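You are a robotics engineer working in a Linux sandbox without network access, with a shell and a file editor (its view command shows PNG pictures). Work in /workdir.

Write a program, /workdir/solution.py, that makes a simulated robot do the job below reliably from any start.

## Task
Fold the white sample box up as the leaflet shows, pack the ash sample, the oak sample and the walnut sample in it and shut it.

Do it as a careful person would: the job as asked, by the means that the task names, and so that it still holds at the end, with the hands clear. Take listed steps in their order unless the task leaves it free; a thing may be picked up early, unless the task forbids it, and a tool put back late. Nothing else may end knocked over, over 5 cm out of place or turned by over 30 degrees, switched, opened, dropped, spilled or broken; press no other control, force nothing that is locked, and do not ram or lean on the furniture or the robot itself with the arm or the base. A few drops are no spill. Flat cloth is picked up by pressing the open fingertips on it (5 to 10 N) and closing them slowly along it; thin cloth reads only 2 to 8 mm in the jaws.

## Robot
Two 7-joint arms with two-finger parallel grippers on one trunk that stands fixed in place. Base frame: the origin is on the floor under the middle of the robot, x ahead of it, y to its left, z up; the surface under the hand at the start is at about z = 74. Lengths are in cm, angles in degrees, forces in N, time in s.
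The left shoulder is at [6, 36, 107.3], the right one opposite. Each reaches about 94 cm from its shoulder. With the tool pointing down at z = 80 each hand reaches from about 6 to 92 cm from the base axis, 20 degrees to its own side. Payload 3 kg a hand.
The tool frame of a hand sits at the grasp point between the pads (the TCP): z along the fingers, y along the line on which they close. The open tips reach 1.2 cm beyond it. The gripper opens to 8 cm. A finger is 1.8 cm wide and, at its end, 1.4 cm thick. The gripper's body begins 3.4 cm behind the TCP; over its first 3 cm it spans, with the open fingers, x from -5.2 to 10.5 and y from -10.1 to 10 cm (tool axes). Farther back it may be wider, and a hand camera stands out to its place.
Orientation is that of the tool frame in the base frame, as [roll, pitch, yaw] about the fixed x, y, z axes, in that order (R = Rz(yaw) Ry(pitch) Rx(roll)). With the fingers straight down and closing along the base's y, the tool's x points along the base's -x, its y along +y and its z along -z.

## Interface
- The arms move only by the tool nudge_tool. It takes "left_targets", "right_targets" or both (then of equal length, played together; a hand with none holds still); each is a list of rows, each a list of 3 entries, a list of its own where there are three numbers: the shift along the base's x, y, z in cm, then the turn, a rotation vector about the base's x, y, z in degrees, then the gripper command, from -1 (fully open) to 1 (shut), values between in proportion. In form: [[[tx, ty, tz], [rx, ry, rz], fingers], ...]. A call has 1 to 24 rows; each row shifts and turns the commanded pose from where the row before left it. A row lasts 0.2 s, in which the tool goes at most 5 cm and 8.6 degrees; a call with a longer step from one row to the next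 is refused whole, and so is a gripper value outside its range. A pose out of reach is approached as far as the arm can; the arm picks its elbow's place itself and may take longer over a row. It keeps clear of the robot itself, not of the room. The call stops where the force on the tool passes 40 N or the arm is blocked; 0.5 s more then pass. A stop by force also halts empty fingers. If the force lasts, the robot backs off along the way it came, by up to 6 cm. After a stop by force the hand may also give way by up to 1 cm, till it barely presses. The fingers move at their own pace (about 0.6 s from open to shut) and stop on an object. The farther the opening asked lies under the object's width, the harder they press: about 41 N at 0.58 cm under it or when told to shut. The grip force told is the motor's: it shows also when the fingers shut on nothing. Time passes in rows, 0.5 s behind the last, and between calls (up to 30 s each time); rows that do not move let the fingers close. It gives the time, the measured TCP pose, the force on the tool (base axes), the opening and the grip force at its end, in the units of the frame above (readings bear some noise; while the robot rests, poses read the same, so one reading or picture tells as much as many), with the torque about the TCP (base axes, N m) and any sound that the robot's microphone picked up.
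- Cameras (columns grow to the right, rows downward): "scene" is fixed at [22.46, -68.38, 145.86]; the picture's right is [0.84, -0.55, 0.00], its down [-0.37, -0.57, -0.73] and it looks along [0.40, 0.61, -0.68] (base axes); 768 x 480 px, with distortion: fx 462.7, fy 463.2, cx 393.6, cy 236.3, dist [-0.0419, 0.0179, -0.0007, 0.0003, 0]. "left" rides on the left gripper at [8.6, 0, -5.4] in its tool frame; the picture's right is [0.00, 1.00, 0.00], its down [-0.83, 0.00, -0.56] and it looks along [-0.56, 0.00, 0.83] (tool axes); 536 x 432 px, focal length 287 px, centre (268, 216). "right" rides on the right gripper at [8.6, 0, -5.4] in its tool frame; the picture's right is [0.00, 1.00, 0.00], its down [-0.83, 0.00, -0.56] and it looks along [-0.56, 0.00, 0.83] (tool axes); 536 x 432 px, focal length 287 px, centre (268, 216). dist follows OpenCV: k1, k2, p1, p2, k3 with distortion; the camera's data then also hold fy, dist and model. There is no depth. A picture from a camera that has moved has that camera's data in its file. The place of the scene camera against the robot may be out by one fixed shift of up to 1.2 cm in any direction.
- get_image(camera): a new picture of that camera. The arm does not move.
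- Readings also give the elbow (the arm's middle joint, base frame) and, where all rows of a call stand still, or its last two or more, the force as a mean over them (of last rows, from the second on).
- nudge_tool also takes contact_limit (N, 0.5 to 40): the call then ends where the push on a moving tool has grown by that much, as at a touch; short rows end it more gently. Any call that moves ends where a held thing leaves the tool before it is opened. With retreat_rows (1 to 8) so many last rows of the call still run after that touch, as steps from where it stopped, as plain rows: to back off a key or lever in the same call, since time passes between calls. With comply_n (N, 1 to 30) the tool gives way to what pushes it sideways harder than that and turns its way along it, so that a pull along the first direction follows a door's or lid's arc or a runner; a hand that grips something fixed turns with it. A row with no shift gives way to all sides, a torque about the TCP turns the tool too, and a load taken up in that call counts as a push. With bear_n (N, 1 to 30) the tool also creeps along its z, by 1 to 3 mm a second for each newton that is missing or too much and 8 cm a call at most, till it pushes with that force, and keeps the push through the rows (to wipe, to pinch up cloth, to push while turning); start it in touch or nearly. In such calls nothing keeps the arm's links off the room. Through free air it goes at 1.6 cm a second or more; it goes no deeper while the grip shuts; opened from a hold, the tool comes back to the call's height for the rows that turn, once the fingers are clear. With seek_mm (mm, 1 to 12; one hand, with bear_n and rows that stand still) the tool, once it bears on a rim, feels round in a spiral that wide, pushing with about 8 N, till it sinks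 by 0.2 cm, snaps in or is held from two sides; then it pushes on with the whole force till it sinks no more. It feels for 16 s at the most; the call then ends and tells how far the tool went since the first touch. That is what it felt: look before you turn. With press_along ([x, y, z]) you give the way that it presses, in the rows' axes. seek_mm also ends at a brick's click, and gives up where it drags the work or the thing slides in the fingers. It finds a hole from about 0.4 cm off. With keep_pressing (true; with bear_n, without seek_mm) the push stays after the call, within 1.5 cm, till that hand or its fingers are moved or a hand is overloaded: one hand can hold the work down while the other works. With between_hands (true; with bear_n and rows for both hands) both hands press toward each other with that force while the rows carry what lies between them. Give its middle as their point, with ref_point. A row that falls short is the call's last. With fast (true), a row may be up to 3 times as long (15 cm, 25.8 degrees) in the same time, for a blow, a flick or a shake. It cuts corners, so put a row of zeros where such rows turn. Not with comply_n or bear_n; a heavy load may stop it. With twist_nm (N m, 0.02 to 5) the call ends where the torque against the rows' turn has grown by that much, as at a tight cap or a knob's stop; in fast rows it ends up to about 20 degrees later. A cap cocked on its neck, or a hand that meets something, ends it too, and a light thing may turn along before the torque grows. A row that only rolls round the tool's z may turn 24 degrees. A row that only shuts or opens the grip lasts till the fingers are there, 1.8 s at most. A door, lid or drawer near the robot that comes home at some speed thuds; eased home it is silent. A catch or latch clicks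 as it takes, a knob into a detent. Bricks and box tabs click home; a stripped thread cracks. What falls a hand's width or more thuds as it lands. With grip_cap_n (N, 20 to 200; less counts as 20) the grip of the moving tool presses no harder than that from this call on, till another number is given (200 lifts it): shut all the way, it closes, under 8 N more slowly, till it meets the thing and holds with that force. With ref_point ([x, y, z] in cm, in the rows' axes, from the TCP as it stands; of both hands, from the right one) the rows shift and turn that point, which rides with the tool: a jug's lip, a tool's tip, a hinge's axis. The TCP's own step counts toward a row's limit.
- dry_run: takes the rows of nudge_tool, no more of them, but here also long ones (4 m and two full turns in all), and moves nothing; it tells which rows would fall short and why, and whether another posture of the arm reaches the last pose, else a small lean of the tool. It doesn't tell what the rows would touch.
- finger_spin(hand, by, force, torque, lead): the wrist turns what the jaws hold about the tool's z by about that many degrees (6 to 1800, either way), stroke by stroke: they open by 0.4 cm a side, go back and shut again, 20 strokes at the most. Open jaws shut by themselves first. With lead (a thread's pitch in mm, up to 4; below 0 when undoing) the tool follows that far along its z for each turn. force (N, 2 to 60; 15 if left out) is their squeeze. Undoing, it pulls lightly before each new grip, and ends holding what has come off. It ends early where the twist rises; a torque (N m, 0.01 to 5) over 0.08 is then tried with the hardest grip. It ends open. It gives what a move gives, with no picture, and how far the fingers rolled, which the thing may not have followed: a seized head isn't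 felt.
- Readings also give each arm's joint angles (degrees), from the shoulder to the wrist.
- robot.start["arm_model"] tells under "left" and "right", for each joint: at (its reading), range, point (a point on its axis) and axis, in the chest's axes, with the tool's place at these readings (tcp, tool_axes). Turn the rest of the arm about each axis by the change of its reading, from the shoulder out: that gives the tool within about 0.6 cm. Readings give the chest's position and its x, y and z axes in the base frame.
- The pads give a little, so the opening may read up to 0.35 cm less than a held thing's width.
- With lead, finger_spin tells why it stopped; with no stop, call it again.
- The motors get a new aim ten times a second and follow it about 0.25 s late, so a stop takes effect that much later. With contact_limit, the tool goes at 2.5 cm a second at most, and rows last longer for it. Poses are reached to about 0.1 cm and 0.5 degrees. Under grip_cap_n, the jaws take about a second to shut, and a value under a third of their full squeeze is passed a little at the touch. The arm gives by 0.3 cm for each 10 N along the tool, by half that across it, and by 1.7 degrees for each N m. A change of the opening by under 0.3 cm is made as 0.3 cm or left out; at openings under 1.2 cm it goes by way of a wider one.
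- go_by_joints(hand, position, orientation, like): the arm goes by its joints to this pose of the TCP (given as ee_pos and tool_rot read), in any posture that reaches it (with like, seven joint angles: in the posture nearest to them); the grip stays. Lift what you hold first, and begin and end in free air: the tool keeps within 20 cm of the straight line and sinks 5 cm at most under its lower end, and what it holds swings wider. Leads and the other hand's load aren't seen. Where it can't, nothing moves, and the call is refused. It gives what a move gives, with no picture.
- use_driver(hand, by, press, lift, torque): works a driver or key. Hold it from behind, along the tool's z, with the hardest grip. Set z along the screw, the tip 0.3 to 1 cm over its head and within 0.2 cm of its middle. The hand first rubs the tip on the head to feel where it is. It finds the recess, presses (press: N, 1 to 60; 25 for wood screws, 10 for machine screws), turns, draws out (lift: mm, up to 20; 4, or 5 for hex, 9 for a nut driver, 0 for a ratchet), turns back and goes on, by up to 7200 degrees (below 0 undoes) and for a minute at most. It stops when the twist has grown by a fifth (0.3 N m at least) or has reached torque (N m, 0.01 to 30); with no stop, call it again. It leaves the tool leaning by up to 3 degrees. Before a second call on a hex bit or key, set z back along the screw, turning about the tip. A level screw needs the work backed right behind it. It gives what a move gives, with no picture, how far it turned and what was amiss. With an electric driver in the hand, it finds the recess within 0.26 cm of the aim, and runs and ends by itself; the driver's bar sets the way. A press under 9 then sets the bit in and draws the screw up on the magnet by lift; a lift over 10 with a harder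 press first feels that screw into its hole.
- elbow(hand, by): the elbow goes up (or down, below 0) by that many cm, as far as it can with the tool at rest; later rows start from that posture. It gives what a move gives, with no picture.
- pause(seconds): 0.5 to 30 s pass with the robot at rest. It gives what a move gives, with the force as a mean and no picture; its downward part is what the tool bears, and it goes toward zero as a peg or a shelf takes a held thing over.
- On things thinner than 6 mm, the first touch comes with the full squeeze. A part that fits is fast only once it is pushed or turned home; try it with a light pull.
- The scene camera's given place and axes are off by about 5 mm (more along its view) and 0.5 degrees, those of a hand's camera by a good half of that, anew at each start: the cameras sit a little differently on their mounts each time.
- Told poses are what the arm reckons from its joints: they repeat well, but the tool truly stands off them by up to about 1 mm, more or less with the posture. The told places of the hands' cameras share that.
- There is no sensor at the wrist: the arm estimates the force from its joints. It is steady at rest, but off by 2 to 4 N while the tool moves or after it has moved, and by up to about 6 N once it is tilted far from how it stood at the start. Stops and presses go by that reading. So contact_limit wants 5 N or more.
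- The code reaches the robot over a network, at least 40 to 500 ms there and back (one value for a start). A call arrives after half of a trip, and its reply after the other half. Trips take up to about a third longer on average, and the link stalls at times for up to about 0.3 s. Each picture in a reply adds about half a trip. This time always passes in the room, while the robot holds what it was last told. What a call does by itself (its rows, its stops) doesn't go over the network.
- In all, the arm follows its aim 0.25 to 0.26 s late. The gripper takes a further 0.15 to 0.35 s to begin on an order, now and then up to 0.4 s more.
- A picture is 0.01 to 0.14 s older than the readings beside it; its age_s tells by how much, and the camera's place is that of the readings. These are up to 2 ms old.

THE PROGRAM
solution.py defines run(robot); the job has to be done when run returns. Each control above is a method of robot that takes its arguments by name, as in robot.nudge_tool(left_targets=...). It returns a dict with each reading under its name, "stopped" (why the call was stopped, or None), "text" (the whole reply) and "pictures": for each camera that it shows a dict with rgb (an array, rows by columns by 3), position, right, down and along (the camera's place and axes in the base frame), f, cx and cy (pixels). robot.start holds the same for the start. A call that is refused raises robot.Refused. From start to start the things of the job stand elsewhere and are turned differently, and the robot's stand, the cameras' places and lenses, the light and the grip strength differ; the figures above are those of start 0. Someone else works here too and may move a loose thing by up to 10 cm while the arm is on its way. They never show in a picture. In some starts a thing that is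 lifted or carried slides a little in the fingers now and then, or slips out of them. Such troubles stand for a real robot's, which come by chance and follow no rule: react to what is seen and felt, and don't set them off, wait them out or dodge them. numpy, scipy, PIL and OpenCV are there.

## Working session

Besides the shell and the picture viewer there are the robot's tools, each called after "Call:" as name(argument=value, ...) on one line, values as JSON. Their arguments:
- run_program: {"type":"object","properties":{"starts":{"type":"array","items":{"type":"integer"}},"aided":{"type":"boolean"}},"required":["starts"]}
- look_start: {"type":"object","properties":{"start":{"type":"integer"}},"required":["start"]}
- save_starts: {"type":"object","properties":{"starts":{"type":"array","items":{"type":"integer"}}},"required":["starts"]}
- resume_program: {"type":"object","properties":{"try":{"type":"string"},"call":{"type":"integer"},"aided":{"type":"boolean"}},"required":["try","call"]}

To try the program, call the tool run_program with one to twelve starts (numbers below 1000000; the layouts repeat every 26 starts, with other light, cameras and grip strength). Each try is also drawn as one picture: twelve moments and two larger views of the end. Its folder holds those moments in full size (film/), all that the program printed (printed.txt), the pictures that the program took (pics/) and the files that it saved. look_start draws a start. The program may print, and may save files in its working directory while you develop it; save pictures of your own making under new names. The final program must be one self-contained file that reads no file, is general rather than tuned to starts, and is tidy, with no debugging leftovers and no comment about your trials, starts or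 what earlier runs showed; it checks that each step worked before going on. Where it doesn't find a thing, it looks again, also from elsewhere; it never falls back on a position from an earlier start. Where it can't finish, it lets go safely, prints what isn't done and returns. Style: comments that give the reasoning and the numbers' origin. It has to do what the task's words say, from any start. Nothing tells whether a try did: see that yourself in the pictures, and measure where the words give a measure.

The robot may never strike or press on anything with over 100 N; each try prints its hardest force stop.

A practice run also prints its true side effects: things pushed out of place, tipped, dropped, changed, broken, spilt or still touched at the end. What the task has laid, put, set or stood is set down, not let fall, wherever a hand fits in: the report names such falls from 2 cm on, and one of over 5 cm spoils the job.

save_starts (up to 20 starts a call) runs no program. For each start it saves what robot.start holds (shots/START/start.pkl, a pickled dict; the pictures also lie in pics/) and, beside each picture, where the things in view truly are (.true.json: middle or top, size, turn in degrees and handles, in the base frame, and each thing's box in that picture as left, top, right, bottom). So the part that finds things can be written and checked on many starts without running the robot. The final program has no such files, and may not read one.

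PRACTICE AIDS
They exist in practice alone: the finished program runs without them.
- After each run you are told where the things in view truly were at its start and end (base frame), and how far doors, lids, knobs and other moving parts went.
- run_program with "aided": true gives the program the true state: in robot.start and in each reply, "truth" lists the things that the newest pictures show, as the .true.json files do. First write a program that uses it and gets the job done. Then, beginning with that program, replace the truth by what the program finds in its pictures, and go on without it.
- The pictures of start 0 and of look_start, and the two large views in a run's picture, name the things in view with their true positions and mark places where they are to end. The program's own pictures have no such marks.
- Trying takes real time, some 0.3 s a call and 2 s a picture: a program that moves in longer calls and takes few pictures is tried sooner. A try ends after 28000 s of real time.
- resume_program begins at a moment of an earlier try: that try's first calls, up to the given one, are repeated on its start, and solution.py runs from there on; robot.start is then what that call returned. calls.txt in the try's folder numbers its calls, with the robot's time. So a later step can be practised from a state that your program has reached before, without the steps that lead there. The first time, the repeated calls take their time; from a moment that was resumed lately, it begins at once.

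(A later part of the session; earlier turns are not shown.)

```bash
cd /workdir && sed -n 1,360p src/e_job.py
```

```text
# ---------------------------------------------------------------------------------------------------------
# The job
# ---------------------------------------------------------------------------------------------------------

class Rim:
    """The free edge of a panel, and the poses in which a finger meets it.

    A flat panel offers nothing to get under. But the pad, pushed hard against the cut edge, takes it along
    by friction as it rises, and a crease that has been bent once keeps a little of the bend.
    """

    def __init__(self, job, hand, crease, out, length, yaw, lean=(0, 0), opening=OPEN):
        self.job, self.hand, self.crease, self.out, self.length = job, hand, vec(*crease, 0), out, length
        self.yaw, self.lean, self.opening = yaw, vec(*lean), opening
        facing = out @ Pose(out, yaw).axes
        if abs(facing[1]) > 0.5:
            # The outer finger's pad does the work. A slight outward tilt keeps the inner finger off the card.
            self.part, self.tilt = vec(0, facing[1] * opening / 2, TIP), 2.5
        else:
            self.part, self.tilt = vec(-facing[0] * FINGER_HALF_WIDTH, 0, TIP), 0.0

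    def pose(self, offset, tilt):
        return self.job.at(self.crease + offset, self.yaw, self.lean + tilt * self.out[:2], self.part)

    def meeting(self, angle, off=0.0, tilt=0.0):
        """Up to 90 degrees the finger pushes on the edge, 0.9 cm above its tip; from there its tip is on the face."""
        if angle <= 90:
            offset = arc(self.out, self.length, angle) - 0.9 * Z + self.out * (CARD / 2 * sind(angle) + off)
        else:
            offset = arc(self.out, self.length - 0.9, angle) + arc(self.out, CARD / 2 + off, angle - 90)
        return self.pose(offset + Z * CARD / 2, tilt)

    def touch_down(self, over):
        """Sets the finger down beside the edge. Tells whether the table is there; if not, it goes below the edge."""
        start = self.pose(self.out * (self.length + 0.6), self.tilt)
        if not self.hand.go(start + 0.8 * Z, self.opening, over):
            raise Blocked
        if self.hand.move(start + -0.9 * Z, step=0.15, contact_limit=5):
            return False
        self.hand.move(self.hand.pose + -0.08 * Z)  # the card is only 0.3 cm thick, so every tenth counts
        return True

    def prise(self, push, angles, radius=None):
        """Pushes on the edge and rises along its arc. Tells whether the edge still pushed back at the end."""
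        hand, out, radius = self.hand, self.job.box.axes @ self.out, radius or self.length
        idle = hand.read('wrist_force') @ out
        hand.press(push, -out, settle=10)
        for start, end in zip((0, *angles), angles):
            # The push is kept up by creeping, which has to keep pace: under 1 cm a second while the edge is low.
            pace = (0.14 if end <= 30 else 0.25) * (radius / 4.5) ** 0.6
            steps = np.linspace(start, end, math.ceil(radius * math.radians(end - start) / pace) + 1)[1:]
            crease = hand.pose + -arc(out, radius, start)
            hand.press(push, -out, *[crease + arc(out, radius, angle) for angle in steps])
            held = hand.read('wrist_force') @ out - idle > 0.4 * push
            if not held and push > 12:  # gentler pushes are lost in the force reading's error
                break
        return held

    def back_off(self):
        self.hand.move(self.pose(self.out * (self.length + 0.6), self.tilt).at_height(self.hand.pose.p[2]), step=1.5)

    def lift(self, overhangs=False):
        """Raises the flat panel to about 50 degrees and stays on it."""
        if overhangs:
            self.tilt = 10  # below an edge that overhangs the table, the pad can lean in under it
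        if self.touch_down(11):
            # A crease resists most at about 15 degrees. Hard passes break it, until one doesn't slip.
            for push in (16, 17, 18, 19):
                held = self.prise(push, (15, 29))
                self.back_off()
                self.touch_down(0)
                if held:
                    break
        self.prise(10, (25, 48))

    def meet(self, angle):
        """Sets the finger behind a panel that already stands up."""
        self.tilt = 0.0
        if not self.hand.go(self.meeting(angle, 1.0), self.opening):
            raise Blocked

    def fold(self, start, goal, seconds, tilt=0.0):
        """Pushes the panel over, holds it there, and follows it back.

        A crease springs back to half of the fold, or to 0.6 of it after being held for 12 s.
        """
        way = [self.meeting(start + share * (goal - start), 0, self.tilt + share * (tilt - self.tilt))
               for share in np.linspace(0, 1, 12)]
        if self.hand.move(*way, step=0.7, contact_limit=20) and seconds:
            self.hand.wait(seconds)
        self.hand.move(*[self.meeting(angle, 0.7, tilt) for angle in np.linspace(goal, 0.5 * goal, 6)], step=1.5)


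class Job:
    # The lowest corners of the hand's body and of its camera, in the tool's frame
    HAND = np.array([(x, y, -3.4) for x in (-3.2, 3.2) for y in span(10, 2.5)]
                    + [(-5.2, 0, -4.3), (10.5, -2, -3.6), (10.5, 2, -3.6)])

    def __init__(self, robot):
        self.left, self.right = Hand(robot, 'left'), Hand(robot, 'right')
        self.box = self.edge = self.obstacles = self.work_x = self.work_y = None
        self.samples = []

    def at(self, point, yaw, lean=(0, 0), part=(0, 0, TIP)):
        """The pose that puts a part of the hand, by default the fingertips, at a point of the box's frame."""
        return Pose(self.box.point(point), yaw + self.box['turn'], self.box.axes[:2, :2] @ lean).by(part)

    def achieve(self, what, done, act, check, tries=4):
        """Acts and checks until it's done."""
        for _ in range(tries):
            if done():
                return
            try:
                act()
            except Blocked:
                pass  # something wasn't where it had been seen, which the check will show
            check()
        if not done():
            raise Stuck(what)

    # ----- Looking ---------------------------------------------------------------------------------------

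    def survey(self):
        """Finds the blank, the table's edge and what stands behind the blank."""
        for shift in (0, -3, 4):
            near, far = [], []
            for hand, x in ((self.right, 45.5), (self.left, 41.5)):
                for views, place in ((far, (68, 21, 104)), (near, (x, 21, 108))):
                    hand.go(Pose(vec(1, hand.side, 1) * place + vec(shift, 0, abs(shift))), OPEN)
                    views.append(hand.view())
            self.box = find_blank(near + far)
            self.edge = find_table_edge(near, self.box)
            if self.edge and max(agreement([view], self.box) for view in near + far) > 0.5:
                break
        else:
            raise Stuck('finding the blank and the edge of the table')
        self.obstacles = spatial.KDTree(np.r_[find_obstacles(far, self.box, self.edge), [[200, 0]]])
        # The near side and wing are best lifted where they overhang the table, by 3 and 2 cm. If that
        # would cramp the arms, they lie on it instead, with room for a finger beside them.
        self.work_x = self.edge + (10.8 if self.edge > 41 else 17.5)
        self.work_y = np.interp(self.work_x, (58, 65), (-4, 0))  # the left hand has to reach across to the lid

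    def has_room(self, pose, opening, samples):
        """Whether the hand fits in there. The leaflet leans back by over 0.4 cm for each cm of height."""
        fingers = [(x, sign * (opening / 2 + y), TIP) for x in (-0.9, 0.9) for y in (0, 1.7) for sign in (-1, 1)]
        points = pose.p + np.r_[fingers, self.HAND] @ pose.axes.T
        heights = points[:, 2] - TABLE
        return (heights[len(fingers):].min() > 1.0
                and self.obstacles.query((points - 0.4 * np.outer(heights, X))[:, :2])[0].min() > 1.0
                and all(np.all(sample.gap(points[heights < 2.5]) > 0.4) for sample in samples))

    def fit(self, view, panels=()):
        """Brings the model up to date: its place and the angles of the given panels. Tells whether it fits."""
        families = {name: [name] for name in panels}
        for name, (parent, _) in PANELS.items():
            for family in families.values():
                if parent in family:
                    family.append(name)
        still = [name for name in Box.EDGES if not any(name in family for family in families.values())]
        for moved in (False, True):
            box = self.box.copy()
            if moved:
                search([view], box, {'x': span(15, 1.5), 'y': span(15, 1.5), 'turn': span(40, 4)}, 1.5, still, every=3)
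            close_in([view], box, 1.2 if moved else 0.6, still)
            for name in panels:
                search([view], box, {name: np.arange(0, 125, 1.0) - box[name]}, 0.12, families[name])
            refine([view], box, Thing.NAMES + list(panels))
            if agreement([view], box) > 0.3:
                self.box = box
                return True
        return False

    def look(self, hand, y, *panels, height=19):
        """Looks at the box from over its middle line, the camera 8.6 cm farther out than `y`."""
        for back, up in ((0, 0), (5, 6), (10, 12)):
            hand.go(self.at((0, y + back * hand.side, height + up), hand.outward), OPEN)
            if self.fit(hand.view(), panels):
                return
        raise Stuck('finding the box again')

    def overlook(self):
        """Finds the flat blank again, from high enough to see all of it."""
        for y in (0, -12):
            self.right.go(Pose(self.box.point((0, -7, 32)) + vec(-9, y, 0)), over=32)
            if self.fit(self.right.view()):
                return
        raise Stuck('finding the blank again')

    def calibrate(self):
        """Finds how the cameras really sit, from views of the flat blank with the hands turned two ways."""
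        for _ in range(3):
            views = []
            for hand, across, along in ((self.right, -12, -25), (self.left, 0, 12)):
                for pose in (self.at((-9, across, 30), 0), self.at((0, along, 22), hand.outward)):
                    hand.go(pose, OPEN)
                    views.append(hand.view())
                hand.withdraw()
            close_in(views, self.box, 0.6)
            for _ in range(2):
                refine(views, self.box, Thing.NAMES, [self.left.mount, self.right.mount])
            if min(agreement([view], self.box) for view in views) > 0.55:
                return
            self.left.mount[:] = self.right.mount[:] = 0
            self.place_blank()  # the views disagree: the blank has been moved meanwhile
        raise Stuck('measuring the blank')

    def find_samples(self, packed=()):
        """Looks from more and more places until it has seen all the samples that aren't in the box."""
        found = []
        for x, y in ((self.edge + 7.5, 22), (70, 16), (self.edge + 4, 12), (62, 30), (78, 20), (58, 8)):
            self.left.go(Pose((x, y, TABLE + 29)), OPEN)
            seen = samples_in(self.left.view(), (self.edge + 29, 12), (30, 36))
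            found = distinct(found + [sample for sample in seen if all(p.gap(sample.centre) > 1 for p in packed)])
            if len(found) + len(packed) >= 3:
                self.samples = found[:3 - len(packed)]
                return
        raise Stuck('finding the samples')

    # ----- Making room -----------------------------------------------------------------------------------

    @staticmethod
    def grasp(sample):
        """Across the sample's middle, where it hangs level, with the fingertips 0.5 cm over what it lies on."""
        return Pose(sample.centre + (0.5 + TIP) * Z, wrap(sample['turn'] + 60, 180) - 60)

    def can_grasp(self, sample, others):
        grasp = self.grasp(sample)
        return self.left.reaches(grasp) and self.has_room(grasp, 5.6, others)

    def others(self, sample):
        return [other for other in self.samples if other is not sample]

    def is_parked(self, sample):
        """Clear of the blank's working place and of the finger that lifts its front wall."""
        return sample.rim[:, 1].min() > self.work_y + 23

    def parking_place(self, sample):
        """The free place nearest to the table's edge, just beside where the blank will lie."""
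        others = self.others(sample)
        for x in np.arange(self.edge + 6, 82):
            for y, turn in ((29.5, 90), (27, 0)):
                place = Sample(x + (0 if turn else 3.5), self.work_y + y, turn)
                if self.can_grasp(place, others) and all(other.gap(place.rim).min() > 4 for other in others):
                    return place
        return None

    def pick(self, sample, floor=0.0):
        """Takes a sample, after a last look from just above it. Tells whether it's in the hand."""
        hand = self.left
        hand.go(self.grasp(sample) + 12 * Z, 5.6)
        seen = [new for new in samples_in(hand.view(), sample.centre, (1.6, 1.6))
                if abs(wrap(new['turn'] - sample['turn'], 180)) < 10 and norm(new.centre - sample.centre) < 2.5]
        if not seen:
            return False
        grasp = self.grasp(seen[0]) + floor * Z
        grasp.yaw = hand.pose.yaw + wrap(grasp.yaw - hand.pose.yaw, 180)
        hand.move(grasp + 6 * Z)
        if hand.move(grasp, step=0.8, contact_limit=10):
            hand.move(opening=0, grip_cap_n=200)
            if self.holds_sample():
                return True
            hand.move(opening=5.6)
        hand.rise(11)
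        return False

    def holds_sample(self):
        return abs(self.left.width - 3.9) < 0.4

    def carry(self, *way):
        """Tells whether the sample is still in the hand at the end of the way."""
        return all(self.left.move(pose, step=1.5) and self.holds_sample() for pose in way)

    def set_down(self, pose):
        """Lowers the sample till it touches, and lets go only if it lies flat there."""
        hand = self.left
        free = hand.move(pose + 1.0 * Z, step=1.0, contact_limit=10)
        if free and hand.move(pose + -0.15 * Z, step=0.3, contact_limit=6) or hand.pose.p[2] < pose.p[2] + 0.6:
            hand.move(opening=4.5)
            return True
        return False

    def bring(self, sample, goal, over, floor=0.0):
        """Brings a sample to the goal, no higher than it must. If that is in the way, it goes back where it was."""
        hand = self.left
        if self.pick(sample, floor):
            start = hand.pose
            if not (self.carry(start + over * Z, goal + over * Z) and self.set_down(goal)) and self.holds_sample():
                self.carry(hand.pose.at_height(start.p[2] + over), start + over * Z)
                self.set_down(start) or hand.move(opening=4.5)
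            hand.rise(11)

    def way_out(self, sample):
        """The shortest slide that brings a sample to where it can be taken, even if it lags by a third."""
        others = self.others(sample)
        for length, angle in itertools.product(range(4, 19, 2), (165, 180, 150, 195, 135, 210, 120, 90, 240, 270)):
            way = length * vec(cosd(angle), sind(angle), 0)
            early, late, end = (Sample(*sample.state + share * way) for share in (1 / 3, 2 / 3, 1))
            on_table = end['x'] > self.edge + 6 and end['y'] < max(31, sample['y'])
            if (on_table and self.can_grasp(late, others) and self.can_grasp(end, others)
                    and all(other.gap(early.rim).min() > 0.3 for other in others)):
                return way
        return -6 * X  # it will shove another one along

    def drag(self, sample):
        """Slides a sample that can't be taken where it lies, with the fingertips pressed on its top."""
        hand, way = self.left, self.way_out(sample)
        spots = sample.point([(x, 0, Sample.SIZE[2]) for x in (0, 2, -2, 4, -4)])
        poses = [pose for spot in spots for pose in hand.reaching_for(spot)
                 if self.has_room(pose, NARROW, self.others(sample))]
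        if not poses:
            raise Stuck('reaching a sample')
        if hand.go(poses[0] + 1.2 * Z, NARROW) and not hand.move(poses[0] + -0.6 * Z, step=0.2, contact_limit=5):
            hand.press(7, -Z, hand.pose + way, settle=3, step=0.8)
        hand.rise(11)

    def clear_table(self):
        """Sets the samples down beside the place where the box will be folded."""
        def in_the_way():
            loose = [sample for sample in self.samples if not self.is_parked(sample)]
            return sorted(loose, key=lambda sample: norm(sample.centre - self.left.shoulder))

        def move_one():
            loose = in_the_way()
            free = [sample for sample in loose + self.samples if self.can_grasp(sample, self.others(sample))]
            if not set(loose) & set(free):
                return self.drag(loose[0])
            for sample in free:
                place = self.parking_place(sample)
                if place and (sample in loose or place['x'] < sample['x'] - 3):  # closing up the row makes room
                    return self.bring(sample, self.grasp(place), over=2.8)

        self.right.withdraw()
        self.find_samples()
        self.achieve('making room', lambda: not in_the_way(), move_one, self.find_samples, tries=12)
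        self.left.withdraw()

    def misplacement(self, box):
        """How far the blank's two ends are from their working place in x, and its floor in y."""
        ends = box.point([(0, 12, 0), (0, -28, 0)])
        return vec(*(ends[:, 0] - self.work_x), box['y'] - self.work_y)

    def pushes(self):
        """The ways in which a finger could push the blank, each as the hand, its poses and the blank's last place.

        A thin sheet that is pushed off its middle slides and turns; the lever is set against the sheet's
        mean square radius, 210 cm2 about a point 7 cm behind the floor's middle.
        """
        spots = [((x * sign, y), X * sign) for sign in (1, -1)
                 for x, y in ((8.8, 17.5), (14.1, 6), (14.1, -2), (14.0, -7), (13.9, -10), (12.9, -21), (12.9, -25.5))]
        spots += [((x, -34.1), -Y) for x in (-4, 0, 4)] + [((-12, 14.2), Y), ((0, 18.85), Y), ((12, 14.2), Y)]
        for spot, out in spots:
            spot, box = vec(*spot, 0), self.box.copy()
            hand = self.left if box.point(spot)[1] > 0 else self.right
            reach = (box.point(spot) - hand.shoulder) * (1, 1, 0)
            reach /= norm(reach)

            def finger(off):
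                """The middle of the two fingertips, whose narrow side is turned toward the shoulder."""
```

```bash
cd /workdir && sed -n 360,701p src/e_job.py
```

```text
                """The middle of the two fingertips, whose narrow side is turned toward the shoulder."""
                facing = box.axes @ out
                half = FINGER_HALF_WIDTH * abs(facing @ reach) + (NARROW / 2 + FINGER_THICKNESS) * norm(np.cross(facing, reach))
                return box.point(spot + out * (half + off))

            start = finger(1.3)
            first = next((pose for pose in hand.reaching_for(start) if self.has_room(pose, NARROW, self.samples)), None)
            # A leaning finger's far edge is off the table, so it can only draw the blank toward the robot.
            if first is None or first.lean.any() and box.axes @ out @ reach < 0.5:
                continue
            way, lever = [first, first + (finger(0) - start)], np.cross(spot + 7 * Y, -out)[2]
            slide = 0.5 / (1 + lever ** 2 / 210)
            for _ in range(30):
                middle = box.point(-7 * Y - slide * out)
                box['turn'] += math.degrees(slide * lever / 210)
                box.state[:2] = (middle + box.axes @ Y * 7)[:2]
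                way.append(first + (finger(0) - start))
                if not hand.reaches(way[-1]):
                    break
                yield hand, way.copy(), box.copy()

    def push_blank(self):
        """Makes the push that brings the blank nearest to its working place."""
        choice = min(self.pushes(), key=lambda push: norm(self.misplacement(push[2])), default=None)
        if choice is None:
            raise Stuck('getting at the blank')
        hand, way, box = choice
        if hand is self.left:
            self.right.withdraw()
        if hand.go(way[0] + 1.0 * Z, NARROW):
            hand.move(way[0] + -0.3 * Z, step=0.2, contact_limit=5)
            z = hand.pose.p[2] + 0.03
            hand.move(hand.pose.at_height(z))
            if hand.move(*[pose.at_height(z) for pose in way[1:]], step=0.6, contact_limit=12):
                self.box = box
            hand.move(hand.pose + (way[0].p - way[1].p) / 2 + 0.3 * Z)
        if hand is self.left:
            hand.withdraw()

    def place_blank(self):
        def placed():
            return np.all(np.abs(self.misplacement(self.box)) < (0.9, 0.9, 1.5))

        self.overlook()
        self.achieve('moving the blank within reach', placed, self.push_blank, self.overlook, tries=16)

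    # ----- Folding ---------------------------------------------------------------------------------------

    def hold(self, hand, x, y, lean, newtons):
        """Presses the card onto the table with open fingers, whose two tips keep it from turning.

        Tells whether the hand was doing so already, so that the box is sure to be where it was last seen.
        """
        pose = self.at((x, y, CARD), hand.outward, (0, lean * hand.side))
        hand.wait(0.5)
        if f'{hand.name}_still pressing with' in hand.reply and norm(hand.pose.p - pose.p) < 1.2:
            return True
        if hand.go(pose + 1.3 * Z, OPEN):
            hand.move(pose + -1.0 * Z, step=0.3, contact_limit=8)
            hand.press(newtons, -Z, settle=8, keep_pressing=True)
        return False

    def hold_side(self, hand, x, y, lean):
        """Grips one of the sides. Like `hold`, tells whether it was doing so already."""
        pose = self.at((x, y, 2.6), hand.outward, (0, lean * hand.side))
        if hand.pinches and norm(hand.pose.p - pose.p) < 1.2:
            return True
        if hand.go(pose, 4):
            hand.move(opening=0, grip_cap_n=200)
        return False

    def fold(self, name, enough, hold, act, look):
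        """Has one hand hold the box and the other work on a panel, till that is seen to stand up enough."""
        self.achieve(f'folding the {name}', lambda: self.box[name] > enough, lambda: hold() and act(), look, tries=7)

    def overhangs(self, x, y):
        return self.box.point((x, y, 0))[0] < self.edge - 0.5

    def fold_sides(self):
        """Leaflet step 2. The floor is held close by while the sides are lifted. That leaves no room to fold them
        right over; for that the inner wall is held instead."""
        def lift():
            rim = Rim(self, self.right, (9.15 * sign, -4.5), sign * X, 4.95, 90, (0, -20 if sign > 0 else -15))
            rim.lift(self.overhangs(14.1 * sign, -4.5))
            rim.fold(55, 70, 0, rim.tilt)

        def fold_over():
            rim = Rim(self, self.right, (9.15 * sign, 3), sign * X, 4.95, 90, (0, -15))
            rim.meet(self.box[name])
            rim.fold(self.box[name], 143, 12)

        for act, enough, held in ((lift, 22, (0, 4.5, 15, 26)), (fold_over, 76, (0, 16.6, 10, 20))):
            for name, sign in (('far side', 1), ('near side', -1)):
                self.fold(name, enough, lambda: self.hold(self.left, *held), act, lambda: self.look(self.right, -12, name))

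    def push_ear(self, hand, sign):
        """Sweeps an ear round to 150 degrees with the shut fingers.

        They push low down and lean away from it at first: a push on its top would tip the side over instead.
        """
        end = hand.side

        def pose(angle, off=0.0):
            along, behind = vec(-sign * sind(angle), end * cosd(angle), 0), vec(sign * cosd(angle), end * sind(angle), 0)
            early = np.clip((105 - angle) / 30, 0, 1)
            half = FINGER_HALF_WIDTH * abs(cosd(angle)) + FINGER_THICKNESS * abs(sind(angle))
            tip = vec(9.25 * sign, 8.32 * end, 1.6 - 0.6 * early) + 4.2 * along + behind * (CARD / 2 + half + off)
            return self.at(tip, 0, behind[:2] * early * (8 + 9 * abs(sind(angle))))

        if not hand.go(pose(0, 1.5), 0):
            raise Blocked
        if hand.move(*map(pose, np.linspace(0, 150, 11)), step=1.3, contact_limit=15):
            hand.wait(4)
            hand.move(*[pose(angle, 0.5) for angle in np.linspace(150, 105, 4)], step=1.5)

    def fold_ears(self):
        """Leaflet step 3. Each hand folds the ears at its own end while the other holds the far end down."""
        for end, hand, holder, y in (('back', self.right, self.left, 16.6), ('front', self.left, self.right, -19)):
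            for side, sign in (('far', 1), ('near', -1)):
                name = f'{side} {end} ear'
                self.fold(name, 72, lambda: self.hold(holder, 0, y, 10, 20), lambda: self.push_ear(hand, sign),
                          lambda: self.look(hand, 12 * hand.side, f'{side} side', name))

    def raise_front(self):
        """Leaflet step 4. Front wall, wall top and inner wall are lifted as one strip, 10.2 cm long."""
        hand = self.left
        rim = Rim(self, hand, (-1, 8.66), Y, 10.2, 0)
        # A hard pass on the inner wall's own arc lifts the edge a little; a gentler, wider one bends the strip at its root.
        rim.touch_down(11)
        rim.prise(15, (15, 29), 5.3)
        rim.back_off()
        rim.touch_down(0)
        rim.prise(9, (15, 30), 8.0)
        rim.length = 9.6  # the strip bows a little under the push
        rim.fold(38, 82, 6, rim.tilt)

    def roll_over(self):
        """Leaflet step 5. One finger's back pushes the strip upright and bends it over the ears. That brings the
        other finger down outside the front wall, so that closing them presses the two walls together."""
        hand, opening = self.left, 5.3

        def pose(y, z):
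            return self.at((0, y, z), 0, part=(0, -opening / 2 - FINGER_THICKNESS, TIP))

        def behind(angle, off=0.0):
            return pose(8.66 + 10.2 * cosd(angle) + off, 10.2 * sind(angle) - 1.2)

        start = min(self.box['front wall'], 60)
        if not (hand.go(behind(start, 2.0), opening, over=13)
                and hand.move(*map(behind, np.linspace(start, 88, 7)), step=1.0, contact_limit=15)):
            raise Blocked
        hand.move(pose(7.0, 8.4), pose(5.5, 7.0), pose(4.3, 5.4), pose(4.3, 2.3), step=0.7, contact_limit=25)
        for width in (4, 3, 2.3):
            hand.move(opening=width)
        self.right.rise(13)  # the box has to be free to settle between the fingers
        hand.move(self.at((0, 8.3, 1.4), 0), step=0.3)
        hand.move(opening=0, grip_cap_n=200)
        # Rocking the grip drives the inner wall's foot home, till the tabs click into their slots.
        upright = hand.pose
        for lean in (4, -4, 8, -8, 0, 10, -10, 0, 12, -12):
            if 'click' in hand.reply['text']:
                break
            hand.move(Pose(upright.p, upright.yaw, (0, lean)))
        hand.move(upright)
        hand.move(opening=4)
        self.box.expect({'front wall': 89.5, 'wall top': 79.5, 'inner wall': 100, 'far side': 89.5, 'near side': 89.5,
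                         'far front ear': 90, 'near front ear': 90})

    def fold_front(self):
        def hold():
            return self.hold_side(self.right, -9.15, -5, 20)

        def look():
            self.look(self.left, 12, 'front wall', 'wall top', 'inner wall')

        self.fold('front wall', 25, hold, self.raise_front, look)
        self.fold('front wall', 85, hold, self.roll_over, look)

    def fold_lid_rims(self):
        """Leaflet step 6. The wings have to stand square to go in past the sides. The flap is left at about 60
        degrees: then it presses on the front wall from inside, which is what keeps the lid shut."""
        def act():
            angle = self.box[name]
            if sign:
                rim = Rim(self, self.right, (8.68 * sign, -25), sign * X, 4.2, 90, (0, -12))
            else:
                rim = Rim(self, self.right, (0, -29.85), -Y, 4.25, 90, opening=NARROW)
            if angle < 22:
                rim.lift(self.overhangs(12.9 * sign, -25))
            else:
                rim.meet(angle)
            more = 2 * (enough + 3 - angle) if angle > enough - 12 else 0  # it has been folded once, not far enough
            rim.fold(55 if angle < 22 else angle, goal + more, 12, 8 if sign else 5)

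        self.look(self.right, -27)
        for name, sign, x, goal, enough in (('far wing', 1, -1.3, 154, 87), ('near wing', -1, 1.3, 154, 87),
                                            ('flap', 0, 1.3, 101, 50)):
            self.fold(name, enough, lambda: self.hold(self.left, x, -16, 10, 30), act,
                      lambda: self.look(self.right, -27, name))

    @staticmethod
    def on_lid(raised, along, off=0.0):
        """A point `along` the lid and `off` its inner side, when back wall and lid are raised by so much in all.

        The back wall goes first, until it meets the ears at 90 degrees.
        """
        return (vec(0, -8.66, CARD / 2) + arc(-Y, 4.89, min(raised, 90)) + arc(-Y, along, raised)
                + arc(-Y, off, raised + 90))

    def raise_back(self):
        """Leaflet step 7. The lid is swung up by one wing while the other hand holds the opposite side."""
        sign = 1 if self.box['x'] < 61 else -1  # the far wing leaves more room between the arms, if it's in reach

        def wing(angle):
            return self.at(self.on_lid(angle, 12.3, 3.0) + 8.55 * sign * X, 90, (0, np.interp(angle, (0, 88), (-5, 42))), (0, 0, 0.4))

        def act():
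            hand, start = self.right, self.box['back wall']
            if not hand.go(wing(start), 3.2):
                raise Blocked
            hand.move(opening=0, grip_cap_n=20)
            if hand.pinches and hand.move(*map(wing, np.linspace(start, 88, 12)), step=1.0, contact_limit=15):
                hand.wait(10)
                hand.move(*map(wing, np.linspace(88, 55, 5)), step=1.5)
            hand.move(opening=3.2)
            hand.move(hand.pose + -7 * hand.pose.axes[:, 2])

        self.fold('back wall', 22, lambda: self.hold_side(self.left, -9.15 * sign, 4, 18), act,
                  lambda: self.look(self.right, -22, 'back wall', 'lid', height=27))
        self.right.withdraw()

    # ----- Packing and shutting --------------------------------------------------------------------------

    def look_inside(self):
        self.look(self.left, 6, height=15)
        seen = samples_in(self.left.view(), self.box.centre, (8, 6))
        return [sample for sample in seen if np.all(np.abs(self.box.local(sample.centre)) < 8)]

    def pack(self):
        """Lays the samples side by side, from front to back. There is no room for fingers beside the walls, so the
        first two go in near the middle and are then pushed apart."""
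        hand, inside = self.left, []

        def place(x):
            return self.at((x, -0.6, CARD + 0.5), -90)

        def side_of(sample):
            """1 or -1 for a sample that lies straight in one half of the box, otherwise 0."""
            x, y, _ = self.box.local(sample.centre)
            straight = abs(wrap(sample['turn'] - self.box['turn'] - 90, 180)) < 12 and -2.5 < y < 1
            return int(np.sign(x)) if straight and abs(x) > 3 else 0

        def spread():
            if hand.go(place(0), 0, over=9):
                hand.move(opening=4.8)  # the fingers' backs leave a gap of 8 cm
                hand.move(opening=4)
            hand.rise(9)

        def act():
            free = [side for side in (1, -1) if side not in map(side_of, inside)]
            astray = [sample for sample in inside if not side_of(sample)]
            if free and astray:
                return self.bring(astray[0], place(3.7 * free[0]), over=2.5, floor=CARD)
            if not free and min(abs(self.box.local(sample.centre)[0]) for sample in inside) < 5.6:
                return spread()
            self.find_samples(inside)
            sample = min(self.samples, key=lambda sample: sample.darkness)  # ash, then oak, then walnut
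            if not self.can_grasp(sample, self.others(sample)):
                return self.drag(sample)
            self.bring(sample, place(3.7 * free[0] if free else 0), over=6)

        def check():
            inside[:] = self.look_inside()

        self.achieve('packing the samples', lambda: len(inside) == 3, act, check, tries=12)

    def close_lid(self):
        """Leaflet step 8. The right hand swings the lid over, and the left one tucks the flap in."""
        left, right = self.left, self.right

        def closer(gape):
            """The front finger is on the lid; toward the end the rear one comes to lie behind the back wall."""
            tilt = np.interp(gape, (0, 24, 60), (11, 34, 30))
            along = np.interp(gape, (0, 24, 30, 70, 130), (9.1, 9.0, 9.0, 14.0, 15.0))
            return self.at(self.on_lid(180 - gape, along, -CARD / 2), 0, (0, -tilt), (0, OPEN / 2 + FINGER_THICKNESS, TIP))

        def facing(point):
            return self.at(point, -90, (0, 25), (-FINGER_HALF_WIDTH, 0, TIP))

        def tucker(gape, flap, along=3.4, off=0.0):
            """On the flap's outside. The rear finger of the other hand has nudged the box 0.5 cm forward by then."""
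            return facing(self.on_lid(180 - gape, 16.3) + 0.5 * Y + arc(-Y, along, 180 - gape + flap)
                          + arc(-Y, CARD / 2 + off, 90 - gape + flap))

        gape, flap = min(180 - self.box['back wall'] - 0.77 * self.box['lid'], 146), self.box['flap']
        if not left.go(facing((0, 10.5, 4.3)), 6):
            raise Blocked
        left.move(facing((0, 8.9, 4.3)), step=0.3)  # keeps the light box from sliding away while the lid comes over
        if not (right.go(closer(max(gape, 52)) + -3 * Y, OPEN, over=24)
                and right.move(*map(closer, np.linspace(max(gape, 52), 52, 14)), step=1.0, contact_limit=20)):
            raise Blocked
        left.move(facing((0, 14.5, 4.3)))
        right.move(*map(closer, np.linspace(52, 24, 8)), step=0.7, contact_limit=20)
        left.move(tucker(24, flap, off=1.5) + 3 * Y, tucker(24, flap, off=1.0))
        # At 105 degrees the flap's edge passes 0.6 cm inside the wall's top. The finger slides up it as it sinks.
        left.move(*[tucker(24, angle) for angle in np.linspace(flap, 105, 8)], step=0.4, contact_limit=15)
        for gape, along in ((20, 3.4), (17, 3.2), (14, 2.6), (12, 2.1)):
            right.move(closer(gape), step=0.4)
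            left.move(tucker(gape, 105, along), step=0.4)
        left.move(left.pose + vec(0, 4, 1), step=1.0)
        if right.move(*map(closer, np.linspace(12, 0, 5)), step=0.3, contact_limit=25):
            right.wait(15)  # the creases of back wall and lid lose some of their spring meanwhile
        right.move(right.pose + vec(0, -1, 2), step=0.3)

    def shut(self):
        def check():
            self.right.withdraw()
            self.right.wait(8)
            self.box.expect({'back wall': 90, 'lid': 90, 'flap': 90})
            self.look(self.left, 14, 'lid', height=16)
            if self.box['lid'] < 85:
                self.box['flap'] = 60
                self.look(self.right, -14, 'back wall', 'lid', height=30)

        self.achieve('shutting the lid', lambda: self.box['lid'] > 85, self.close_lid, check, tries=3)


def run(robot):
    job = Job(robot)
    steps = [job.survey, job.clear_table, job.place_blank, job.calibrate, job.fold_sides, job.fold_ears, job.fold_front,
             job.fold_lid_rims, job.raise_back, job.pack, job.shut]
    try:
        while steps:
            steps[0]()
            steps.pop(0)
        print('The box is folded, packed and shut.')
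    except (Stuck, robot.Refused) as trouble:
        print(f'Gave up at: {trouble}. Not done:', ', '.join(step.__name__.replace('_', ' ') for step in steps))
    for hand in (job.left, job.right):
        hand.rise(13)
    for hand in (job.left, job.right):
        hand.withdraw()
```

```bash
cd /workdir && cat dev/wrap.py src/mk.py dev/tr.sh dev/calls.py dev/fits.py dev/ed.py
```

```text
# ======================= development wrapper (not part of the final program) =======================
import base64, pickle, sys, time, traceback
np.set_printoptions(suppress=True, linewidth=200, precision=1)
_SHORT = {'far side': 'FS', 'near side': 'NS', 'far back ear': 'FBE', 'near back ear': 'NBE', 'far front ear': 'FFE',
          'near front ear': 'NFE', 'front wall': 'FW', 'wall top': 'WT', 'inner wall': 'IW', 'back wall': 'BW',
          'lid': 'LID', 'far wing': 'FWG', 'near wing': 'NWG', 'flap': 'FL'}
_PIV = {'far side': (9.15, 0), 'near side': (-9.15, 0), 'front wall': (0, 8.66), 'back wall': (0, -8.66)}


class _Logged:
    def __init__(s, r):
        s._r = r; s.start = r.start; s.Refused = r.Refused; s.L = []; s.T = {}; s.fresh = {}; s.t = r.start.get('t', 0)
        s.out = open('trace.txt', 'w'); s.base = _BASE; s.fits = []; s.states = {}

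    def note(s, *a):
        print('[%d %.0fs]' % (s.base + len(s.L), s.t), *a, file=s.out, flush=True)

    def where(s):
        return '>'.join(f.name + (':%d' % f.lineno if i == 0 else '') for i, f in reversed(list(enumerate(reversed(
            [f for f in traceback.extract_stack() if f.filename.endswith('solution.py') and not f.name.startswith(('_', '<'))
             and f.name not in ('move', 'run', 'where', 'achieve', 'press')])))))

    def __getattr__(s, n):
        f = getattr(s._r, n)

        def _g(**k):
            try:
                r = f(**k)
            except s.Refused as e:
                s.note('REFUSED', n, s.where(), str(e)[:150]); raise
            s.t = r.get('t', s.t)
            s.L.append(dict(call=n, tag=s.where(), kw=k, r={a: b for a, b in r.items() if a != 'pictures'}))
            if n == 'get_image':
                s.fresh = {t['name'].replace('white sample box', '').strip().replace('left', 'far').replace('right', 'near')
                           .replace('lid wing', 'wing').replace('lid flap', 'flap') or 'box': t for t in r.get('truth') or []}
                s.T.update(s.fresh)
            else:
                ex = ' | '.join(l for l in r['text'].split('\n') if l.strip() and not l.startswith(('t:', 'left_', 'right_', 'chest', 'stops so far'))
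                                and 'joints allow' not in l and 'as was asked' not in l)
                touch = r['stopped'] and k.get('contact_limit', 40) <= 8 and 'push' in str(r['stopped']) + 'push'
                if ex and not touch: s.note('  !', s.where(), ex[:150])
            return r
        return _g

    def true_box(s):
        g = s.fresh
        if 'box' not in g: return None
        c = vec(*g['box']['centre'][:2]); th = wrap(g['box']['yaw'] - 180)
        k = [n for n in _PIV if n in g]
        if len(k) >= 3:
            P = np.array([_PIV[n] for n in k]); Q = np.array([g[n]['pivot'][:2] for n in k])
            H = (P - P.mean(0)).T @ (Q - Q.mean(0)); th = math.degrees(math.atan2(H[0, 1] - H[1, 0], H[0, 0] + H[1, 1]))
        return vec(*c, th)


def _fit(self, view, panels=(), *a, **k):
    r = _R; before = self.box.state.copy(); t0 = time.process_time()
    ok = _real_fit(self, view, panels, *a, **k); b = self.box; tb = r.true_box()
    r.fits.append(dict(call=r.base + len(r.L), before=before, after=b.state.copy(), mount=view.mount.copy(), panels=panels, ok=ok,
                       truth=dict(r.fresh), true_box=tb, pic={a: v for a, v in view.picture.items() if a != 'rgb'}))
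    r.note('fit', 'ok' if ok else 'FAIL', 'ag %.2f' % agreement([view], b), b.state[:3], *(['err', np.array2string(b.state[:3] - tb, precision=2)] if tb is not None else []),
           *['%s=%.0f%s(%.2f)' % (_SHORT[p], b[p], '/%.0f' % r.fresh[p]['now'] if p in r.fresh else '', agreement([view], b, [p])) for p in panels],
           *['~%s=%.0f/%.0f' % (_SHORT[p], b[p], r.fresh[p]['now']) for p in PANELS if p not in panels and p in r.fresh and abs(b[p] - r.fresh[p]['now']) > 4],
           'TILT %s' % r.fresh['box']['tilt'] if r.fresh.get('box', {}).get('tilt') else '', 'cpu %.1f' % (time.process_time() - t0))
    return ok


def _samples_in(view, *a, **k):
    t0 = time.process_time(); found = _real_samples_in(view, *a, **k); o = []
    for s in found:
        ts = [t for n, t in _R.fresh.items() if n.endswith(' sample')]
        t = min(ts, key=lambda t: norm(s.state[:2] - t['centre'][:2]), default=None)
        o.append('%s fit %.2f' % (s.state, s.fit) + (' %s err %s' % (t['name'][0], vec(*(s.state[:2] - t['centre'][:2]), wrap(s['turn'] - t['yaw'], 180))) if t else ''))
    _R.note('samples', '; '.join(o), 'cpu %.1f' % (time.process_time() - t0))
    return found


def _stage(name):
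    real = getattr(Job, name)

    def _s(self):
        r = _R
        if _FIRST and not r.states and name != _FIRST: return
        if _FIRST and not r.states:
            st = pickle.loads(base64.b64decode(_STATE))
            self.box = Box(*st['box']); self.edge = st['edge']; self.work_x, self.work_y = st['work']; self.obstacles = spatial.KDTree(st['obstacles'])
            self.samples = [Sample(*x) for x in st['samples']]
            for h in (self.left, self.right):
                h.mount[:], p, h.opening = st[h.name]; h.pose = Pose(*p)
        if r.states.get('stop'): return
        r.states[name] = _snap(self)
        r.note('##', name)
        try:
            real(self)
        finally:
            r.states['end'] = _snap(self)
        if name == 'survey':
            o = self.obstacles.data[:-1]; tb = r.true_box()
            r.note('box', self.box.state[:3], tb, 'edge %.1f' % self.edge, 'obstacles', len(o), *([o.min(0), o.max(0)] if len(o) else []))
        if name == 'calibrate':
            r.note('box', self.box.state[:3], r.true_box(), 'mounts', *[np.array2string(h.mount, precision=2) for h in (self.left, self.right)])
        if name == _LAST:
            r.states['stop'] = True
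            if _HALT: raise _Halt
    _s.__name__ = name
    setattr(Job, name, _s)


class _Halt(Exception):
    pass


def _snap(job):
    if job.box is None: return dict(call=_R.base + len(_R.L))
    return dict(call=_R.base + len(_R.L), box=job.box.state.tolist(), edge=job.edge, work=(job.work_x, job.work_y),
                obstacles=job.obstacles.data[::3].round(1).tolist() if job.obstacles else None, samples=[s.state.tolist() for s in job.samples],
                **{h.name: (h.mount.tolist(), (h.pose.p.tolist(), h.pose.yaw, h.pose.lean.tolist()), h.opening) for h in (job.left, job.right)})


_real_fit, Job.fit = Job.fit, _fit
_real_samples_in, samples_in = samples_in, _samples_in
for _n in ('survey', 'clear_table', 'place_blank', 'calibrate', 'fold_sides', 'fold_ears', 'fold_front', 'fold_lid_rims', 'raise_back', 'pack', 'shut'):
    _stage(_n)
_run = run


def run(robot):
    global _R
    _R = _Logged(robot)
    try:
        _run(_R)
    except _Halt:
        pass
    finally:
        _R.note('## end')
        pickle.dump(_R.L, open('log.pkl', 'wb')); pickle.dump(dict(fits=_R.fits, states=_R.states, base=_R.base), open('state.pkl', 'wb'))
"""mk.py final | mk.py dev [last=STAGE] [from=RUN:STAGE]"""
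import sys, glob, pickle, base64, py_compile
src=''.join(open(f).read() for f in sorted(glob.glob('/workdir/src/[a-e]_*.py')))
if sys.argv[1]=='dev':
    o=dict(a.split('=') for a in sys.argv[2:]); first=state=None; base=0
    if 'from' in o:
        run,first=o['from'].split(':'); d=glob.glob('/workdir/runs/'+run+'*')[0]
        st=pickle.load(open(d+'/state.pkl','rb'))['states'][o.get('state',first)]; base=st['call']; state=base64.b64encode(pickle.dumps(st)).decode()
        print('resume',d.split('/')[-1],'call',base)
    src+='\n\n_FIRST,_LAST,_STATE,_BASE,_HALT=%r,%r,%r,%r,True\n'%(first,o.get('last'),state,base)+open('/workdir/dev/wrap.py').read()
    if 'extra' in o: src+=open(o['extra']).read()
open('/workdir/solution.py','w').write(src); py_compile.compile('/workdir/solution.py',doraise=True)
# tr.sh RUNPREFIX... : show traces
for r in "$@"; do for d in /workdir/runs/$r*; do echo "== $(basename $d)"; cut -c1-${W:-210} $d/trace.txt | grep -E "${G:-.}"; done; done
"""calls.py RUN a b [regex on tag]"""
import pickle,numpy as np,sys,glob,re
np.set_printoptions(suppress=True,linewidth=200,precision=2)
d=glob.glob('/workdir/runs/'+sys.argv[1]+'*')[0]; L=pickle.load(open(d+'/log.pkl','rb')); base=pickle.load(open(d+'/state.pkl','rb'))['base']
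for i,l in enumerate(L,1+base):
    r=l['r']; t=l['tag'].split('>')[-1]
    if int(sys.argv[2])<=i<=int(sys.argv[3]) and 'right_ee_pos' in r and re.search(sys.argv[4] if len(sys.argv)>4 else '.',t):
        h='left' if 'left_targets' in l['kw'] or l['kw'].get('hand')=='left' else 'right'; o='right' if h=='left' else 'left'
        print(i,'%.0f'%r['t'],t,l['kw'].get('bear_n',''),h[0],np.array(r[h+'_ee_pos']),np.array(r[h+'_wrist_force']).round(0),'w%.2f'%r[h+'_gripper_width'],o[0],np.array(r[o+'_wrist_force']).round(0),r[o+'_wrist_torque'][2],'STOP' if r['stopped'] else '',*([np.array(r[h+'_joint angles']).round()] if 'q' in sys.argv else []))
"""exec-able: fits(run) -> recorded fits with their pictures"""
exec(open('/workdir/dev/vt.py').read())
def pic(d,call):
    f=glob.glob(f'{d}/pics/{call:03d}_*.png')[0]; j=json.load(open(f[:-4]+'.json')); j={k:np.array(v) if isinstance(v,list) else v for k,v in j.items()}
    j['rgb']=cv2.imread(f)[...,::-1]; j['hand']=f.split('_')[-1][:-4]; return j
def fits(run):
    o=[]
    for d in sorted(glob.glob('/workdir/runs/'+run+'*')):
        S=pickle.load(open(d+'/state.pkl','rb')); L=pickle.load(open(d+'/log.pkl','rb'))
        files=sorted(glob.glob(d+'/pics/*.json'),key=lambda f:int(f.split('/')[-1].split('_')[0])); pos=np.array([json.load(open(f))['position'] for f in files])
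        last={}
        for f in S['fits']:
            c=np.flatnonzero(norm(pos-f['pic']['position'])<0.02); n=[int(files[i].split('/')[-1].split('_')[0]) for i in c]; n=min((k for k in n if k>=f['call']),default=n[-1])
            p=pic(d,n); p.update(f['pic']); f['view']=View(p,f['mount']); f['run']=d.split('/')[-1]
            last.update({k:t['now'] for k,t in f['truth'].items() if k in PANELS})
            if f['true_box'] is not None: f['true']=Box(*f['true_box']); f['true'].state[3:]=f['after'][3:]; f['true'].expect(last)
            o.append(f)
    return o
import re
def sub(f,a,b,n=1):
    p='/workdir/src/'+f; s=open(p).read(); assert s.count(a)>=1,('missing',a[:60]); assert n==0 or s.count(a)==n,('count',s.count(a),a[:60]); open(p,'w').write(s.replace(a,b))
def fn(f,name,new):
    """replace a def (function or method) by name"""
    p='/workdir/src/'+f; s=open(p).read()
    m=list(re.finditer(r'^( {0,4})(@\w+\n *)?def '+name+r'\(',s,re.M)); assert len(m)==1,(name,len(m)); m=m[0]
    ind=len(m.group(1)); e=re.compile(r'\n\n+(?= {0,%d}\S)'%ind).search(s,m.end())
    end=e.start() if e else len(s.rstrip('\n'))
    if not new.strip(): s=s[:m.start()]+s[e.end():]
    else: s=s[:m.start()]+new.strip('\n')+s[end:]
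    open(p,'w').write(s)
```

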